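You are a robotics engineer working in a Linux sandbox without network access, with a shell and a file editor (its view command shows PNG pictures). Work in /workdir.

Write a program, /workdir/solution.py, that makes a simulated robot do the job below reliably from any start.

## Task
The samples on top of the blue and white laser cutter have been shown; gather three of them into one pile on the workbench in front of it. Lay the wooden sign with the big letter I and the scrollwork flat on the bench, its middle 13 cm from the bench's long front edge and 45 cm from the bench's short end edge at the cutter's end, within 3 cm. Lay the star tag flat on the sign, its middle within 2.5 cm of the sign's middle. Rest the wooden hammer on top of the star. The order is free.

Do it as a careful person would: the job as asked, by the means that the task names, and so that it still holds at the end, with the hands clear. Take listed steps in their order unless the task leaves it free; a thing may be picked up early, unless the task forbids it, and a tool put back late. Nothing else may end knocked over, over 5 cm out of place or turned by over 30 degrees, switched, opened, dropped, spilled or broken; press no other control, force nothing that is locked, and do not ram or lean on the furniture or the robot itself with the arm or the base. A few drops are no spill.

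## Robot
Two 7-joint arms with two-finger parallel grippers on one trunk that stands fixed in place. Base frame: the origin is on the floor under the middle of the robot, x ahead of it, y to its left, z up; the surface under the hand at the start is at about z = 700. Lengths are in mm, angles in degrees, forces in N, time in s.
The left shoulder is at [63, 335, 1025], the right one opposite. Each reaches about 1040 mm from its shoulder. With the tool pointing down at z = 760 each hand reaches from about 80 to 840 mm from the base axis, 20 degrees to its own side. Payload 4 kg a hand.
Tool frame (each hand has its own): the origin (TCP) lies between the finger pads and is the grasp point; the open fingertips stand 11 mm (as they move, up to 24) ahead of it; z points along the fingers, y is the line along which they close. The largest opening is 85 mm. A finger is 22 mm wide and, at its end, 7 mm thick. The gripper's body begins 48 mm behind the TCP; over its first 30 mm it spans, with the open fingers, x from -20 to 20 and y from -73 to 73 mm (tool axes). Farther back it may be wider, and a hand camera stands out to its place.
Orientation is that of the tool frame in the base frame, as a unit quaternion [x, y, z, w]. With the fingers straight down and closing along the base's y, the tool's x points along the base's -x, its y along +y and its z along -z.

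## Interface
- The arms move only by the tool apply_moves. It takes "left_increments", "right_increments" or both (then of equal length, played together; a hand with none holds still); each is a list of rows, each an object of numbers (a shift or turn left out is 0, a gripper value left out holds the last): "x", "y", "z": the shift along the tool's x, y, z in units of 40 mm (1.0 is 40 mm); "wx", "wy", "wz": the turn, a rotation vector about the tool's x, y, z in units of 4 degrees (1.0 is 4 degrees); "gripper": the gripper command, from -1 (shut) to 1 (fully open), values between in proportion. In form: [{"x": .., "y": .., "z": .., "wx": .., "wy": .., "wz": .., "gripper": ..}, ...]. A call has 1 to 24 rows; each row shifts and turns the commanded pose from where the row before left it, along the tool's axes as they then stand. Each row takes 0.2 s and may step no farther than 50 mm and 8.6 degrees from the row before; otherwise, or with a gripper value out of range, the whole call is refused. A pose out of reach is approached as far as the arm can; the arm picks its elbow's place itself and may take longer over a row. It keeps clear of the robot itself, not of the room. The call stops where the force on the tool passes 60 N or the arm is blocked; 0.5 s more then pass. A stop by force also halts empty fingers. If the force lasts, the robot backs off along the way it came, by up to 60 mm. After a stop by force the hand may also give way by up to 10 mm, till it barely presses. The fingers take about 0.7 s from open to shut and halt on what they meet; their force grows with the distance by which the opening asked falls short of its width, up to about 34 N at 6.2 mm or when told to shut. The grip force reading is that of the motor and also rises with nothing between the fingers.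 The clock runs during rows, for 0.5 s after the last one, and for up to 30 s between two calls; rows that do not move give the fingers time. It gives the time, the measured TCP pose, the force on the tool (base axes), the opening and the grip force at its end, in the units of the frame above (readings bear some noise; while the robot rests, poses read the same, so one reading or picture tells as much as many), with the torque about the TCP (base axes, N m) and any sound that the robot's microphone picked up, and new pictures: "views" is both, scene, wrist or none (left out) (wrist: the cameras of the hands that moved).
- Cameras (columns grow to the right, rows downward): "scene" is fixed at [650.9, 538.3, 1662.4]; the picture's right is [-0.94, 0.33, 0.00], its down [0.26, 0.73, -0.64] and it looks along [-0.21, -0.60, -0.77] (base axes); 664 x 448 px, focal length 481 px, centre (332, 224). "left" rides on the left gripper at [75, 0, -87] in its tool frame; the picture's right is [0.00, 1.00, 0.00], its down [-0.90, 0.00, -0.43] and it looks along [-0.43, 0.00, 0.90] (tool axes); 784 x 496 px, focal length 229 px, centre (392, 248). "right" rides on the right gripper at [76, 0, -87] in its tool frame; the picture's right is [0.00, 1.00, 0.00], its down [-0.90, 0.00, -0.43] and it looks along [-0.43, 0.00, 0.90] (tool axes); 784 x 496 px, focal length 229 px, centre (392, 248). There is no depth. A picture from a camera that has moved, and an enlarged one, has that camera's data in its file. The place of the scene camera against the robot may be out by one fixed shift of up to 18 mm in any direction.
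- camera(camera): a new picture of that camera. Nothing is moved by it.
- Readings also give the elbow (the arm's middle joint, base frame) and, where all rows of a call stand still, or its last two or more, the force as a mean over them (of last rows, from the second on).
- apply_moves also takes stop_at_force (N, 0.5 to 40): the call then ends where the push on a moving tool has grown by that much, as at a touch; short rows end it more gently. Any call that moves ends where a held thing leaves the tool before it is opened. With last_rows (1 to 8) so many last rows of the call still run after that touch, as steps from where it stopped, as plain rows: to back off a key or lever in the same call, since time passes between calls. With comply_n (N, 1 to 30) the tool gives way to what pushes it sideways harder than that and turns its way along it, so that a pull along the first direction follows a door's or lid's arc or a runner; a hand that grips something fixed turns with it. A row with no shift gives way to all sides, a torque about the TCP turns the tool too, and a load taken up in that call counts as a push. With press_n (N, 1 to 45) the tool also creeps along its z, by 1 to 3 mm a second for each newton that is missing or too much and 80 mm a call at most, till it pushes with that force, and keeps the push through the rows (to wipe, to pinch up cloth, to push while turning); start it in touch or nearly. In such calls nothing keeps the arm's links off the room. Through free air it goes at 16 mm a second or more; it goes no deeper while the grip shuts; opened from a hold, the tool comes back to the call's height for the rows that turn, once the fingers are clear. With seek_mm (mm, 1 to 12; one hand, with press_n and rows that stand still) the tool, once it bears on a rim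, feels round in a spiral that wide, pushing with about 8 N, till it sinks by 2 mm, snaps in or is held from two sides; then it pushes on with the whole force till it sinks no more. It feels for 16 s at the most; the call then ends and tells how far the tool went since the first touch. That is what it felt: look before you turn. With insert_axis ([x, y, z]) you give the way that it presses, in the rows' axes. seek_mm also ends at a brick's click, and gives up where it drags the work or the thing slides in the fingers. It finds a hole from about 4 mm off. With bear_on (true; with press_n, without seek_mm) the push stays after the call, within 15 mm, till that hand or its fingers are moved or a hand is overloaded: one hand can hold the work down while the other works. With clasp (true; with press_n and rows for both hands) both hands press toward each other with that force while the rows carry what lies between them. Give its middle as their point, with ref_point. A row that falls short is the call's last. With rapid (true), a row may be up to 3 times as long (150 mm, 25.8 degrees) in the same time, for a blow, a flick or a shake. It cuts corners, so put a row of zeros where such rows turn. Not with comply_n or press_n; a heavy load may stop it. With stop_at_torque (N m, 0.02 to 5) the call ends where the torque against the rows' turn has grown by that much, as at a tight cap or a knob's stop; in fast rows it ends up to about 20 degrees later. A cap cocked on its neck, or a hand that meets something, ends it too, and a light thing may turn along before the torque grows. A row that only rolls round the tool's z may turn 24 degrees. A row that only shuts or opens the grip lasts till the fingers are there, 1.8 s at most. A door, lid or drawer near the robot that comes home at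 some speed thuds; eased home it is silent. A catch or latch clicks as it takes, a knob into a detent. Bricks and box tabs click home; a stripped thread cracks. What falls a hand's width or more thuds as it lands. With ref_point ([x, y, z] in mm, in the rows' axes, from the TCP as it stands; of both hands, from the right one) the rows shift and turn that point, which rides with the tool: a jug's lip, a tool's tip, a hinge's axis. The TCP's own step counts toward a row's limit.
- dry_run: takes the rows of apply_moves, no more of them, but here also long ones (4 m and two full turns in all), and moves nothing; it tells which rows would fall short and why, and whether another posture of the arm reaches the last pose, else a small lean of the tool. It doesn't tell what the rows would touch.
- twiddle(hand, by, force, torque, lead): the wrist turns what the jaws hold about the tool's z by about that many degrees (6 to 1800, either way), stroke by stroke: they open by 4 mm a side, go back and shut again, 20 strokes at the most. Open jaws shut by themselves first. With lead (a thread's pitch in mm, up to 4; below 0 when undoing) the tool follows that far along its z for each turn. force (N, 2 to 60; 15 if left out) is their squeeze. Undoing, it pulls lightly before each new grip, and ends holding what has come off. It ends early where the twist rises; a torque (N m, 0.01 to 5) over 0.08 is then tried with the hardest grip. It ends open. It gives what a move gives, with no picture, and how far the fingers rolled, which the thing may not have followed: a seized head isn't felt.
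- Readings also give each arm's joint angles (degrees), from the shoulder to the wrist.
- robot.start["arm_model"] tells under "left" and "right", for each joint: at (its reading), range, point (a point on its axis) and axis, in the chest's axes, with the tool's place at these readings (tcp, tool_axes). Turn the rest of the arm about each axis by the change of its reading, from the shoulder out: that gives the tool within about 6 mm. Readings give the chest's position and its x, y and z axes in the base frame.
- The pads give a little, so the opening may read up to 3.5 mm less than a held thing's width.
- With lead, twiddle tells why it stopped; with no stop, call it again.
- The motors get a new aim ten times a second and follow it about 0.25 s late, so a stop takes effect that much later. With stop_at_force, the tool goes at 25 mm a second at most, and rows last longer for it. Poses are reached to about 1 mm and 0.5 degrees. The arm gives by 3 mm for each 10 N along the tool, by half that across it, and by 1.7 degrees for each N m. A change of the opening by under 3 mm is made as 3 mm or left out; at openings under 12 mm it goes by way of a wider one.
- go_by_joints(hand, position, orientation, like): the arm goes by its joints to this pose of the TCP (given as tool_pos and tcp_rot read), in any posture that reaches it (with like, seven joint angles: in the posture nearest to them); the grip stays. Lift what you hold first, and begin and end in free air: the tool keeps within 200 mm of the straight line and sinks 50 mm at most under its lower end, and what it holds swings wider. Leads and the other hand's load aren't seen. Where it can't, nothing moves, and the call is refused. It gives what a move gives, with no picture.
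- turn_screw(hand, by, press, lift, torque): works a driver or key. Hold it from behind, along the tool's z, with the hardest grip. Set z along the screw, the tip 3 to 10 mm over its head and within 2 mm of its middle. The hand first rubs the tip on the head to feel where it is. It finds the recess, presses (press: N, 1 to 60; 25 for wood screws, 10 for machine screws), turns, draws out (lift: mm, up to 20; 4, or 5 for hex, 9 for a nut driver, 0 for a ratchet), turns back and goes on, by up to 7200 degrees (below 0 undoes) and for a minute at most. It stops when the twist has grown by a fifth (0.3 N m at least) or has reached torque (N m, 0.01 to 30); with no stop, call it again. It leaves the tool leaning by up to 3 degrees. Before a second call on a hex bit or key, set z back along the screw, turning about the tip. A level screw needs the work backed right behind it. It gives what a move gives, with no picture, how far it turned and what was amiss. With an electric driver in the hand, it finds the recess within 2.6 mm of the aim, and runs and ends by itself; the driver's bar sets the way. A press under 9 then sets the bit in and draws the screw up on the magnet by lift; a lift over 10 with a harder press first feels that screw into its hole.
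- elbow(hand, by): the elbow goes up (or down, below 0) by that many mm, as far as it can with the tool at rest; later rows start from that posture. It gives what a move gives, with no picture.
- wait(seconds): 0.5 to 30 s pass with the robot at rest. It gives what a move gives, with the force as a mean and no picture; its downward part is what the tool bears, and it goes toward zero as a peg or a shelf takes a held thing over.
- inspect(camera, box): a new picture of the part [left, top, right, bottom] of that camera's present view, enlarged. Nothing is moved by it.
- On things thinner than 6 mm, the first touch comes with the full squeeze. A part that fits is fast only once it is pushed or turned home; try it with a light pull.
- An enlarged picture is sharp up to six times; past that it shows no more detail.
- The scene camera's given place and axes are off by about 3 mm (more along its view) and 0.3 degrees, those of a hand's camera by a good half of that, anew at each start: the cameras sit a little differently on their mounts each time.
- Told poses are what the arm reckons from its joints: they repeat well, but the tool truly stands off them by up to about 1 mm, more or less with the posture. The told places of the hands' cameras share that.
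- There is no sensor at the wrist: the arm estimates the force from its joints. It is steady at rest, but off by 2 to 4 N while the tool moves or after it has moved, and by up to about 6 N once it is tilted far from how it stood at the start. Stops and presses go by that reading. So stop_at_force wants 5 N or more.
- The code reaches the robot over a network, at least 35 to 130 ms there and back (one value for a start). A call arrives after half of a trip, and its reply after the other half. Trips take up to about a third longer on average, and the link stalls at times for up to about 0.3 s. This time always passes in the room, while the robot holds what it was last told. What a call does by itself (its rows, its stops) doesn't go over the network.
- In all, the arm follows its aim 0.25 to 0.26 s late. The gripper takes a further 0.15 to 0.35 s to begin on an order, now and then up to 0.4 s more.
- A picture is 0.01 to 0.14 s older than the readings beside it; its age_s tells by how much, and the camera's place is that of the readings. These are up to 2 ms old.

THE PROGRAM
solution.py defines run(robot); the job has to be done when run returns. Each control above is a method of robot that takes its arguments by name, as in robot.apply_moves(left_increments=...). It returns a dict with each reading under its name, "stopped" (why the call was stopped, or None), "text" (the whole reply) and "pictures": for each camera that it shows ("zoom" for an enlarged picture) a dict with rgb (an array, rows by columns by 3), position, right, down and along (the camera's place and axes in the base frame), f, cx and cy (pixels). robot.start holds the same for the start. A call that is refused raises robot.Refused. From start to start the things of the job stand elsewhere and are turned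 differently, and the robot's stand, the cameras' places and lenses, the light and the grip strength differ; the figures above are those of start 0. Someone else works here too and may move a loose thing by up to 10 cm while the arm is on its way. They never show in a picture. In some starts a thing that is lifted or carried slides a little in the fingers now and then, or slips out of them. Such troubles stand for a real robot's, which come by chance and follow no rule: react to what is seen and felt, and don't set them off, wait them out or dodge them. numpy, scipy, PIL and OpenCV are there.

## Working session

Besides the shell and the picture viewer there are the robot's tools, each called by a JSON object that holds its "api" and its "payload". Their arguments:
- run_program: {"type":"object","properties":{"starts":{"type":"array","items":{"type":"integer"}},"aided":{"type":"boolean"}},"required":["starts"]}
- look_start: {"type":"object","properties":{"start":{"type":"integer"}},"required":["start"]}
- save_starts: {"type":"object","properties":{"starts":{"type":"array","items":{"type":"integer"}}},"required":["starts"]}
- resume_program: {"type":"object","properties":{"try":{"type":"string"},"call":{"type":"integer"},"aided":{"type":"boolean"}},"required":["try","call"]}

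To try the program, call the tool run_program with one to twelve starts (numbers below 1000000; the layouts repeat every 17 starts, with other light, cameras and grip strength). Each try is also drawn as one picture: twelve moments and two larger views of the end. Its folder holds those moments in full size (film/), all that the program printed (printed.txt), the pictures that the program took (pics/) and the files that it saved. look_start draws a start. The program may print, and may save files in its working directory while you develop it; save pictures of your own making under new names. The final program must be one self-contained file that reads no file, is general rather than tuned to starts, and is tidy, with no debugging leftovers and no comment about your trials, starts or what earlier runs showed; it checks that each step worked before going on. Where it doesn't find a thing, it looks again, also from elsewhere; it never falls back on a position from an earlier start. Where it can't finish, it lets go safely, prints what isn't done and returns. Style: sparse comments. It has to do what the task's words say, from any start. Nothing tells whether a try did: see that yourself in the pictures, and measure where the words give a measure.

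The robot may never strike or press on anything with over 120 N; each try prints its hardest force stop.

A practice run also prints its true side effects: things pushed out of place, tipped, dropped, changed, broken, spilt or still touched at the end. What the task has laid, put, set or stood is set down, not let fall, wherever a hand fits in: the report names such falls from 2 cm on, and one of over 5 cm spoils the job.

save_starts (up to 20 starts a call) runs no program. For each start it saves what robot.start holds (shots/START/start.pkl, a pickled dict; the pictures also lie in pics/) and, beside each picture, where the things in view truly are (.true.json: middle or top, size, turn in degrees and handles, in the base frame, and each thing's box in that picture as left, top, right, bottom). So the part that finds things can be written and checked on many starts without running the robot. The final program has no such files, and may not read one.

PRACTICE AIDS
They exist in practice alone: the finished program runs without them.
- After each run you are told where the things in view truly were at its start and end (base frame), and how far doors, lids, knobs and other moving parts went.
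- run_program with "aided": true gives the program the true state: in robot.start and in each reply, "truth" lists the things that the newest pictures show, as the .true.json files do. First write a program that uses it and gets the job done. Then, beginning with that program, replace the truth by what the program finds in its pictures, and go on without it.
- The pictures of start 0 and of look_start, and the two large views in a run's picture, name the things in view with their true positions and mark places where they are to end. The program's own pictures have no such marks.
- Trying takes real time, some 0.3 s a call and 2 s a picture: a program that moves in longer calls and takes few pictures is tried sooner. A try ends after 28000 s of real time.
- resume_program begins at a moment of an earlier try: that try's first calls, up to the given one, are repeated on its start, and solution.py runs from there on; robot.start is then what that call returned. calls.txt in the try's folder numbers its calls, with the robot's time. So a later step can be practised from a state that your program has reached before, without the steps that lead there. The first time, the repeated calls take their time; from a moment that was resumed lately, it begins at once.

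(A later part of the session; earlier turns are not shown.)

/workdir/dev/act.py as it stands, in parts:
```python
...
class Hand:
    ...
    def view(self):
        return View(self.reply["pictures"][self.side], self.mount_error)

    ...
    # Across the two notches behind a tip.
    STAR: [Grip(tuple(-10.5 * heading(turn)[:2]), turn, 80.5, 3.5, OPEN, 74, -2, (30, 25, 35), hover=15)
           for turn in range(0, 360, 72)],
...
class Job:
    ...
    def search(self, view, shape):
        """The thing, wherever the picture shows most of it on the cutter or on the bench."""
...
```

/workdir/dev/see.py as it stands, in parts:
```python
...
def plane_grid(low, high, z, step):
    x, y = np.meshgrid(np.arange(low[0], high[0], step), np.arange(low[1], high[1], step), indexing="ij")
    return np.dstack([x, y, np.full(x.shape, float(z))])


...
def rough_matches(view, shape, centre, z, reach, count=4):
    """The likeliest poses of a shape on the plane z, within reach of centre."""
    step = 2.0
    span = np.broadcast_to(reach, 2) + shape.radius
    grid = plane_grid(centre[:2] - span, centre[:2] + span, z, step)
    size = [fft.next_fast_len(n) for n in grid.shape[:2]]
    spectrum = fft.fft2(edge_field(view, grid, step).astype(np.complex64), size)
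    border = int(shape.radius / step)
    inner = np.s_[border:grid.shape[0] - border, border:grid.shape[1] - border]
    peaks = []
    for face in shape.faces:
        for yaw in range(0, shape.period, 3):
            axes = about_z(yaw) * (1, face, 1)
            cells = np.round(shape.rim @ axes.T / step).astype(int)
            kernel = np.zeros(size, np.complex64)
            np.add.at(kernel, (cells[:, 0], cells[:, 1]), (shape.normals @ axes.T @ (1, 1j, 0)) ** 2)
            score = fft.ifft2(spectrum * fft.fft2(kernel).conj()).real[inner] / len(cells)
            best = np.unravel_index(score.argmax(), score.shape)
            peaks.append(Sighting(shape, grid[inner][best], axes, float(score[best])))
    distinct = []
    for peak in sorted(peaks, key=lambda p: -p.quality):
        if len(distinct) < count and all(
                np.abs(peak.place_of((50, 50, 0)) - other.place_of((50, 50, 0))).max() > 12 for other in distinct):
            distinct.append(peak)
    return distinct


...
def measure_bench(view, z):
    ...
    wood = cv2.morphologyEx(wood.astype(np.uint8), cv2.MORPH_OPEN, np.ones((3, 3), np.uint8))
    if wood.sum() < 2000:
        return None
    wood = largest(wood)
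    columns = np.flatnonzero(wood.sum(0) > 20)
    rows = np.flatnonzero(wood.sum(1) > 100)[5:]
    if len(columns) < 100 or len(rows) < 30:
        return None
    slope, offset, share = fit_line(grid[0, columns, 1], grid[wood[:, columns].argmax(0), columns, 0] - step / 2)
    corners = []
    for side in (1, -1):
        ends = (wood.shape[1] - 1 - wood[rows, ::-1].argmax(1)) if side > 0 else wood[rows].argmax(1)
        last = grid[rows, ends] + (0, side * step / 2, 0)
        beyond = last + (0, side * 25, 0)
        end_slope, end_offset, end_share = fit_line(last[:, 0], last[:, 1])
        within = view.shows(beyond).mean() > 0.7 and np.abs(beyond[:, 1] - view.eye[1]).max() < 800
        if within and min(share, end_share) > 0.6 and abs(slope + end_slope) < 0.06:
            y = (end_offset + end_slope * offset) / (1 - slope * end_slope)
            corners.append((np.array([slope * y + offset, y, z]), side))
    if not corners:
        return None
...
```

{"api": "run_program", "payload": {"starts": [59,69], "aided": true}}

```text
start 59: the program ran to its end; ended at 250 s after 148 calls; force stops 0; side effects: star was dropped, not set down; monogram was dropped, not set down; picture: runs/032_start59/film.png
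truly, at the start (base frame, mm): monogram sign middle [719.0, 49.0, 951.0], turned -90.0 degrees; bench front top [360.0, -620.0, 700.0], turned -90.0 degrees; star tag middle [651.0, -224.0, 951.0], turned -90.0 degrees; wooden hammer middle [708.0, 252.0, 959.0], turned 56.0 degrees; pumpkin tag middle [740.0, -125.0, 951.0], turned -90.0 degrees; laser power switch middle [640.0, -323.0, 952.0], turned to 11.0 degrees (shut -11.0, open 11.0); beam ready key middle [677.0, -289.0, 954.0], slid to -0.0 (shut 0.0, open 3.0); spider cutout middle [748.0, -109.0, 957.0], turned -36.0 degrees; spider cutout middle [747.0, -113.0, 954.0], turned -38.0 degrees; test pulse key middle [677.0, -337.0, 954.0], slid to -0.0 (shut 0.0, open 3.0); tube current knob middle [715.0, -339.0, 959.0], turned to 81.0 degrees (shut 0.0, open 270.0); laser lid middle [722.0, 103.0, 945.0], turned to -0.0 degrees (shut 0.0, open 100.0); heart tag middle [787.0, -242.0, 960.0], turned -90.0 degrees; heart tag middle [789.0, -236.0, 957.0], turned -87.0 degrees; heart tag middle [789.0, -236.0, 954.0], turned -87.0 degrees; heart tag middle [790.0, -236.0, 951.0], turned -87.0 degrees
truly, at the end (base frame, mm): monogram sign middle [361.0, 89.0, 701.0], turned -63.0 degrees; bench front top [360.0, -620.0, 700.0], turned -90.0 degrees; star tag middle [355.0, 84.0, 704.0], turned 144.0 degrees; wooden hammer middle [342.0, 87.0, 715.0], turned -24.0 degrees; laser power switch middle [640.0, -323.0, 952.0], turned to 11.0 degrees (shut -11.0, open 11.0); test pulse key middle [677.0, -337.0, 954.0], slid to -0.0 (shut 0.0, open 3.0); tube current knob middle [715.0, -339.0, 959.0], turned to 81.0 degrees (shut 0.0, open 270.0); beam ready key middle [677.0, -289.0, 954.0], slid to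 -0.0 (shut 0.0, open 3.0); design dial middle [550.0, -760.0, 749.0], turned to 50.0 degrees (shut 0.0, open 100.0); white string middle [539.0, 397.0, 701.0]; console lead middle [517.0, -385.0, 703.0]; heart tag middle [787.0, -242.0, 960.0], turned -90.0 degrees; heart tag middle [789.0, -236.0, 957.0], turned -87.0 degrees; start key middle [548.0, -817.0, 740.0], slid to -0.0 (shut 0.0, open 3.0); heart tag middle [789.0, -236.0, 954.0], turned -87.0 degrees; heart tag middle [790.0, -236.0, 951.0], turned -87.0 degrees
truly, parts that move: laser power switch turns from -11 (shut) to 11 (open) degrees: 11 at the start, 11 to 11 on the way, 11 at the end; beam ready key slides from 0 (shut) to 3 (open) mm: -0 at the start, -0 to -0 on the way, -0 at the end; test pulse key slides from 0 (shut) to 3 (open) mm: -0 at the start, -0 to -0 on the way, -0 at the end; tube current knob turns from 0 (shut) to 270 (open) degrees: 81 at the start, 81 to 81 on the way, 81 at the end; laser lid turns from 0 (shut) to 100 (open) degrees: -0 at the start, -0 to -0 on the way, -0 at the end; design dial turns from 0 (shut) to 100 (open) degrees: 50 at the start, 50 to 50 on the way, 50 at the end; start key slides from 0 (shut) to 3 (open) mm: -0 at the start, -0 to -0 on the way, -0 at the end
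The pile is complete.

start 69: the program ran to its end; ended at 220 s after 136 calls; force stops 0; side effects: none; picture: runs/032_start69/film.png
truly, at the start (base frame, mm): monogram sign middle [769.0, 49.0, 951.0], turned -90.0 degrees; bench front top [410.0, -620.0, 700.0], turned -90.0 degrees; star tag middle [701.0, -223.0, 951.0], turned -90.0 degrees; wooden hammer middle [775.0, 279.0, 959.0], turned -14.0 degrees; laser lid middle [772.0, 103.0, 945.0], turned to -0.0 degrees (shut 0.0, open 100.0)
truly, at the end (base frame, mm): monogram sign middle [410.0, 85.0, 701.0], turned -50.0 degrees; bench front top [410.0, -620.0, 700.0], turned -90.0 degrees; star tag middle [414.0, 89.0, 704.0], turned -12.0 degrees; wooden hammer middle [407.0, 99.0, 715.0], turned -108.0 degrees; laser power switch middle [690.0, -323.0, 952.0], turned to 11.0 degrees (shut -11.0, open 11.0); test pulse key middle [727.0, -337.0, 954.0], slid to -0.0 (shut 0.0, open 3.0); tube current knob middle [765.0, -339.0, 959.0], turned to 81.0 degrees (shut 0.0, open 270.0); beam ready key middle [727.0, -289.0, 954.0], slid to -0.0 (shut 0.0, open 3.0); design dial middle [600.0, -760.0, 749.0], turned to 50.0 degrees (shut 0.0, open 100.0); console lead middle [567.0, -385.0, 703.0]; start key middle [598.0, -817.0, 740.0], slid to -0.0 (shut 0.0, open 3.0)
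truly, parts that move: laser lid turns from 0 (shut) to 100 (open) degrees: -0 at the start, -0 to -0 on the way, -0 at the end; laser power switch turns from -11 (shut) to 11 (open) degrees: 11 at the start, 11 to 11 on the way, 11 at the end; test pulse key slides from 0 (shut) to 3 (open) mm: -0 at the start, -0 to -0 on the way, -0 at the end; tube current knob turns from 0 (shut) to 270 (open) degrees: 81 at the start, 81 to 81 on the way, 81 at the end; beam ready key slides from 0 (shut) to 3 (open) mm: -0 at the start, -0 to -0 on the way, -0 at the end; design dial turns from 0 (shut) to 100 (open) degrees: 50 at the start, 50 to 50 on the way, 50 at the end; start key slides from 0 (shut) to 3 (open) mm: -0 at the start, -0 to -0 on the way, -0 at the end
The pile is complete.
```

```bash
cd /workdir; cat dev/see.py dev/act.py > solution.py; for r in runs/032_*; do echo $r; grep -v "options\|  dry\|look \|swing" $r/events.txt | tail -n +8 | cut -c1-150; done
```

```text
runs/032_start59
  9  21.0 plan sign left turn 0 lean 25 roll 0 pickyaw 0 placeyaw 36 target [363.5  92.2 706. ] by -155
 12  31.5 recognise sign [721.1  47.6 953.9] yaw 0.2 f1 q 0.67/0.75 T [719.0, 49.0, 951.0] -90.0 0 d [ 0.7 -0.2 -2. ]
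 19  41.9 pick True p [768.6  48.2 976.6] w 27.3 g 17.7 F [-0.7  0.5  5.8] off [ 0.7 -0.3  0.4]
 29  59.3 search sign: sign [397.6 -67.9 705.2] yaw 18.6 f1 q 0.77/1.00 T [397.0, -67.0, 701.0] -72.0 0
 30  59.3 plan sign left turn 0 lean 15 roll 0 pickyaw 19 placeyaw 24 target [363.5  92.2 706. ] by 0
 33  64.8 recognise sign [398.5 -67.7 703.2] yaw 18.6 f1 q 0.75/0.79 T [397.0, -67.0, 701.0] -72.0 0 d [ 0.8  0.1 -1.9]
 40  75.3 pick True p [447.1 -51.2 726. ] w 27.3 g 17.5 F [-2.   1.7  6.9] off [ 0.8 -0.4  0.8]
 43  79.5 carry True p [410.2 114.3 740.7] w 26.5 g 15.0 F [1.  0.3 1.7]
 46  83.5 put_down True p [409.8 113.8 726.6] w 26.5 g 15.4 F [-1.2  0.2  0.7] off [ 0.2  0.2 -1.3]
 52  90.9 recognise sign [361.5  87.  704.9] yaw 26.9 f1 q 0.74/1.00 T [360.0, 89.0, 701.0] -63.0 0 d [-2.  -5.2 -1.1]
 55  98.5 plan star right turn 0 lean 30 roll 0 pickyaw -5 placeyaw 120 target [361.5  87.  709. ] by -186
 58 105.5 recognise star [ 643.3 -221.4  955.3] yaw -5.9 f1 q 0.55/0.95 T [651.0, -224.0, 951.0] -90.0 0 d [-3.3 -1.1 -0.8]
 65 114.3 pick True p [ 627.3 -220.1  966.7] w 81.6 g 17.8 F [-0.8 -0.2  5.8] off [ 0.9 -0.5 -0.6]
 75 130.7 search star: star [ 371.3 -113.2  705.7] yaw 47.2 f1 q 0.91/1.00 T [370.0, -105.0, 701.0] 35.0 0
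 76 130.7 plan star right turn 216 lean 30 roll 0 pickyaw -97 placeyaw 84 target [361.5  87.  709. ] by 0
 80 142.0 recognise star [ 371.4 -110.8  704.7] yaw 47.2 f1 q 0.83/0.94 T [370.0, -105.0, 701.0] 35.0 0 d [ 0.1  2.5 -1. ]
 87 150.9 pick True p [375.1 -92.4 716.7] w 81.9 g 17.6 F [0.4 0.8 9.7] off [ 1.7  1.5 -0.2]
 90 158.4   STOP stopped in row 24 (right hand): the held thing left the tool; the commanded pose is now the measured one
 90 158.4 carry False p [362.8  37.8 735.9] w 74.9 g 0.1 F [ 0.1  0.5 -0.3]
 96 165.3 search star: star [375.9  31.8 705.9] yaw 31.9 f1 q 0.84/1.00 T [373.0, 28.0, 704.0] 164.0 0
 97 165.3 plan star right turn 72 lean 30 roll 0 pickyaw 104 placeyaw 84 target [361.5  87.  709. ] by 0
100 170.8 recognise star [376.7  32.4 705.4] yaw 31.8 f1 q 0.79/0.96 T [373.0, 28.0, 704.0] 164.0 0 d [ 0.8  0.6 -0.4]
107 179.1 pick True p [381.4  15.1 718.7] w 82.4 g 23.4 F [0.4 0.9 5.9] off [ 0.7 -0.9  1. ]
110 182.8 carry True p [360.9  69.5 737.5] w 82.4 g 22.8 F [0.1 0.6 0.4]
113 187.2 put_down True p [359.3  70.4 720.3] w 82.4 g 22.7 F [ 0.   0.5 -0.4] off [-0.5  0.2 -0.8]
119 194.3 recognise star [360.2  86.1 708.3] yaw 12.2 f1 q 0.74/1.00 T [355.0, 84.0, 704.0] 144.0 0 d [-1.4 -1.  -0.7]
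119 194.3 recognise sign [359.9  87.1 703.8] yaw 26.7 f1 q 0.82/1.00 T [361.0, 89.0, 701.0] -63.0 0 d [-1.7  0.1 -1.1]
122 201.7 plan hammer left turn 0 lean 0 roll -6 pickyaw 55 placeyaw -24 target [346.4  92.1 725. ] by 207
125 207.3 recognise hammer [703.4 255.8 968.9] yaw 55.3 f1 q 0.61/1.00 T [708.0, 252.0, 959.0] 56.0 0 d [ 1.   6.7 -0.3]
132 217.9 pick True p [715.3 277.9 979.4] w 23.7 g 29.7 F [-0.8  1.   2.9] off [-0.3  0.1  2.2]
136 228.1 carry True p [367.6  81.8 754.6] w 23.7 g 29.3 F [-0.8 -0.1  0. ]
139 232.9 put_down True p [369.4  82.4 736.1] w 23.1 g 29.4 F [-1.2 -0.4  0.8] off [ 0.1  0.4 -1.2]
145 242.2 recognise hammer [345.5  93.  724.2] yaw -24.4 f1 q 0.64/1.00 T [342.0, 87.0, 715.0] -24.0 0 d [-0.9  0.9 -0.8]
145 242.2 recognise star [361.4  86.8 707.7] yaw 12.3 f1 q 0.79/1.00 T [355.0, 84.0, 704.0] 144.0 0 d [ 1.3  0.8 -0.6]
145 242.2 recognise sign [360.9  87.6 703.5] yaw 26.9 f1 q 0.79/1.00 T [361.0, 89.0, 701.0] -63.0 0 d [ 1.   0.5 -0.3]
runs/032_start69
  9  21.1 plan sign left turn 0 lean 35 roll 0 pickyaw 0 placeyaw 36 target [411.5  90.3 709. ] by -155
 12  31.5 recognise sign [769.5  46.9 955.4] yaw 0.1 f1 q 0.70/0.72 T [769.0, 49.0, 951.0] -90.0 0 d [ 1.2 -2.3 -2.7]
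 19  41.0 pick True p [812.8  47.7 976.7] w 27.6 g 21.9 F [0.7 0.3 2.3] off [ 0.2 -0.1 -0.4]
 21  43.5   STOP stopped in row 6 (left hand): the held thing left the tool; the commanded pose is now the measured one
 29  56.8 search sign: None
 32  59.9 search sign: None
 35  63.8 search sign: None
 38  68.6 search sign: sign [767.6  45.8 957.5] yaw 2.2 f1 q 0.73/1.00 T [770.0, 51.0, 951.0] -88.0 0
 39  68.6 plan sign left turn 0 lean 35 roll 0 pickyaw 2 placeyaw 36 target [411.5  90.3 709. ] by -155
 42  74.5 recognise sign [770.1  48.8 955.1] yaw 2.4 f1 q 0.70/0.74 T [770.0, 51.0, 951.0] -88.0 0 d [ 2.6  3.  -2.4]
 49  83.9 pick True p [813.3  51.5 976.5] w 27.6 g 21.8 F [ 1.1 -0.4  3.3] off [ 0.1  0.1 -0.3]
 53  93.7 carry True p [446.2 116.5 743.2] w 26.0 g 16.0 F [ 1.7 -1.   0.3]
 56  97.8 put_down True p [446.  116.2 727.1] w 25.6 g 15.5 F [ 0.9 -0.3 -0.1] off [ 0.  -0.1 -3.9]
 62 104.6 recognise sign [409.1  82.2 707. ] yaw 40.2 f1 q 0.67/1.00 T [410.0, 85.0, 701.0] -50.0 0 d [-2.4 -8.  -2. ]
 65 111.7 plan star right turn 288 lean 30 roll 0 pickyaw -6 placeyaw 96 target [409.1  82.2 712. ] by -186
 68 117.1 recognise star [ 694.3 -220.1  957.3] yaw 66.2 f1 q 0.63/0.97 T [701.0, -223.0, 951.0] -90.0 0 d [ 0.9 -0.  -1.4]
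 75 125.4 pick True p [ 677.8 -218.4  966.2] w 81.6 g 21.5 F [-1.3  0.6  7.4] off [ 0.4 -0.  -3.2]
 85 140.1 search star: star [ 414.2 -141.6  708.6] yaw 28.2 f1 q 0.90/1.00 T [415.0, -134.0, 701.0] 16.0 0
 86 140.1 plan star right turn 72 lean 30 roll 0 pickyaw 100 placeyaw 72 target [409.1  82.2 712. ] by 0
 89 145.1 recognise star [ 414.1 -140.9  707.1] yaw 28.2 f1 q 0.89/0.97 T [415.0, -134.0, 701.0] 16.0 0 d [-0.1  0.7 -1.4]
 96 153.2 pick True p [ 418.9 -158.4  716.5] w 81.6 g 21.6 F [-1.8 -2.3  8.3] off [ 1.8 -0.9 -2.5]
 99 157.8 carry True p [403.   66.8 739.7] w 81.6 g 21.2 F [-1.5  0.1  0.9]
102 162.4 put_down True p [404.2  66.2 720.1] w 81.6 g 21.4 F [-1.4 -0.9  1.1] off [ 0.3  0.1 -4. ]
108 168.4 recognise star [408.9  82.4 711. ] yaw -0.2 f1 q 0.76/1.00 T [413.0, 89.0, 704.0] -12.0 0 d [-0.2  0.1 -1. ]
108 168.4 recognise sign [409.2  84.  704.4] yaw 40.3 f1 q 0.79/1.00 T [410.0, 85.0, 701.0] -50.0 0 d [ 0.1  1.8 -2.7]
111 176.0 plan hammer left turn 0 lean 20 roll 0 pickyaw -15 placeyaw -108 target [413.6  96.6 728. ] by 207
114 181.5 recognise hammer [776.5 283.2 971.6] yaw -14.8 f1 q 0.58/1.00 T [775.0, 279.0, 959.0] -14.0 0 d [ 3.7  7.4 -0.2]
121 191.7 pick True p [791.7 279.3 979.8] w 23.1 g 27.8 F [ 0.9 -1.5 -1.3] off [-0.9  0.4  0.2]
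125 202.0 carry True p [408.   80.5 759. ] w 23.1 g 27.3 F [ 1.6 -1.7 -1.8]
128 206.9 put_down True p [409.   80.1 736.1] w 23.1 g 27.5 F [-0.8 -1.2 -1.9] off [ 0.6 -0.7 -6.6]
134 213.2 recognise hammer [413.7  97.5 727.7] yaw -108.4 f1 q 0.72/0.88 T [407.0, 99.0, 715.0] -108.0 0 d [ 0.1  0.9 -0.3]
134 213.2 recognise star [410.   83.4 710.2] yaw -0.0 f1 q 0.86/1.00 T [414.0, 89.0, 704.0] -12.0 0 d [ 1.1  1.  -0.8]
134 213.2 recognise sign [410.3  83.9 704.7] yaw 40.3 f1 q 0.73/0.96 T [410.0, 85.0, 701.0] -50.0 0 d [ 1.1 -0.1  0.3]
```

```bash
cd /workdir; python3 - <<'E'
import glob,re,numpy as np
rows={}
for f in sorted(glob.glob('runs/01[3-9]_*/events.txt')+glob.glob('runs/0[23]*/events.txt')):
    m=re.search(r'top ([\d.]+) goal \[\s*([\d.]+)\s+([\d.]+)',open(f).read())
    if m:
        t,x,y=map(float,m.groups()); rows[f.split('start')[1].split('/')[0]]=(t-950,(x-310+25)%50-25,(y+25)%50-25)
a=np.array(list(rows.values())); print(len(a),a.mean(0),a.std(0),a.min(0),a.max(0)); print(np.polyfit(a[:,0],a[:,2],1), np.corrcoef(a.T).round(2))
# sign: truth minus fitted middle on the bench, in the sign's own axes
d=[]
for f in sorted(glob.glob('runs/0[123]*/events.txt'))[10:]:
    for m in re.finditer(r'recognise sign \[\s*([\d.]+)\s+(-?[\d.]+)\s+(70[\d.]+)\s*\] yaw (-?[\d.]+) f1 .*? T \[([\d.]+), (-?[\d.]+)',open(f).read()):
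        x,y,z,yaw,tx,ty=map(float,m.groups()); c,s=np.cos(np.radians(yaw)),np.sin(np.radians(yaw))
        d.append((tx-x,ty-y,c*(tx-x)+s*(ty-y),-s*(tx-x)+c*(ty-y)))
d=np.array(d); print(len(d),d.mean(0),d.std(0))
E
```

```text
41 [ 1.51219512  1.76341463 -4.28536585] [2.03771693 1.44048706 2.5011764 ] [ -1.   -1.9 -10. ] [7.  4.3 1.7]
[-0.90110315 -2.92272206] [[ 1.   -0.12 -0.73]
 [-0.12  1.    0.06]
 [-0.73  0.06  1.  ]]
173 [-0.03930636  0.10520231 -0.0058578   0.02034374] [1.01523857 1.22617248 1.14087154 1.11569922]
```

```bash
cd /workdir; python3 - <<'E'
s=open('dev/see.py').read()
a='''    step = 2.0
    grid = plane_grid(view.eye[:2] - (300, 800)'''
b='''    step, fade = 2.0, 3.5  # the wood's colour fades out this far short of its edge
    grid = plane_grid(view.eye[:2] - (300, 800)'''
assert a in s; s=s.replace(a,b)
assert s.count("columns, 0] - step / 2)")==1 and s.count("(0, side * step / 2, 0)")==1
s=s.replace("columns, 0] - step / 2)","columns, 0] - fade)").replace("(0, side * step / 2, 0)","(0, side * fade, 0)")
open('dev/see.py','w').write(s)
s=open('dev/act.py').read()
s=s.replace("(30, 25, 35), hover=15)","(30, 25, 35), hover=19)")
open('dev/act.py','w').write(s)
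E
cat dev/see.py dev/act.py > solution.py; python3 -c "import solution" && rm -rf __pycache__; cp solution.py dev/final_v3.py; awk 'length>120' solution.py | wc -l; md5sum solution.py
```

```text
0
75a3918a00d1a0a5337fe8949e4217a5  solution.py
```

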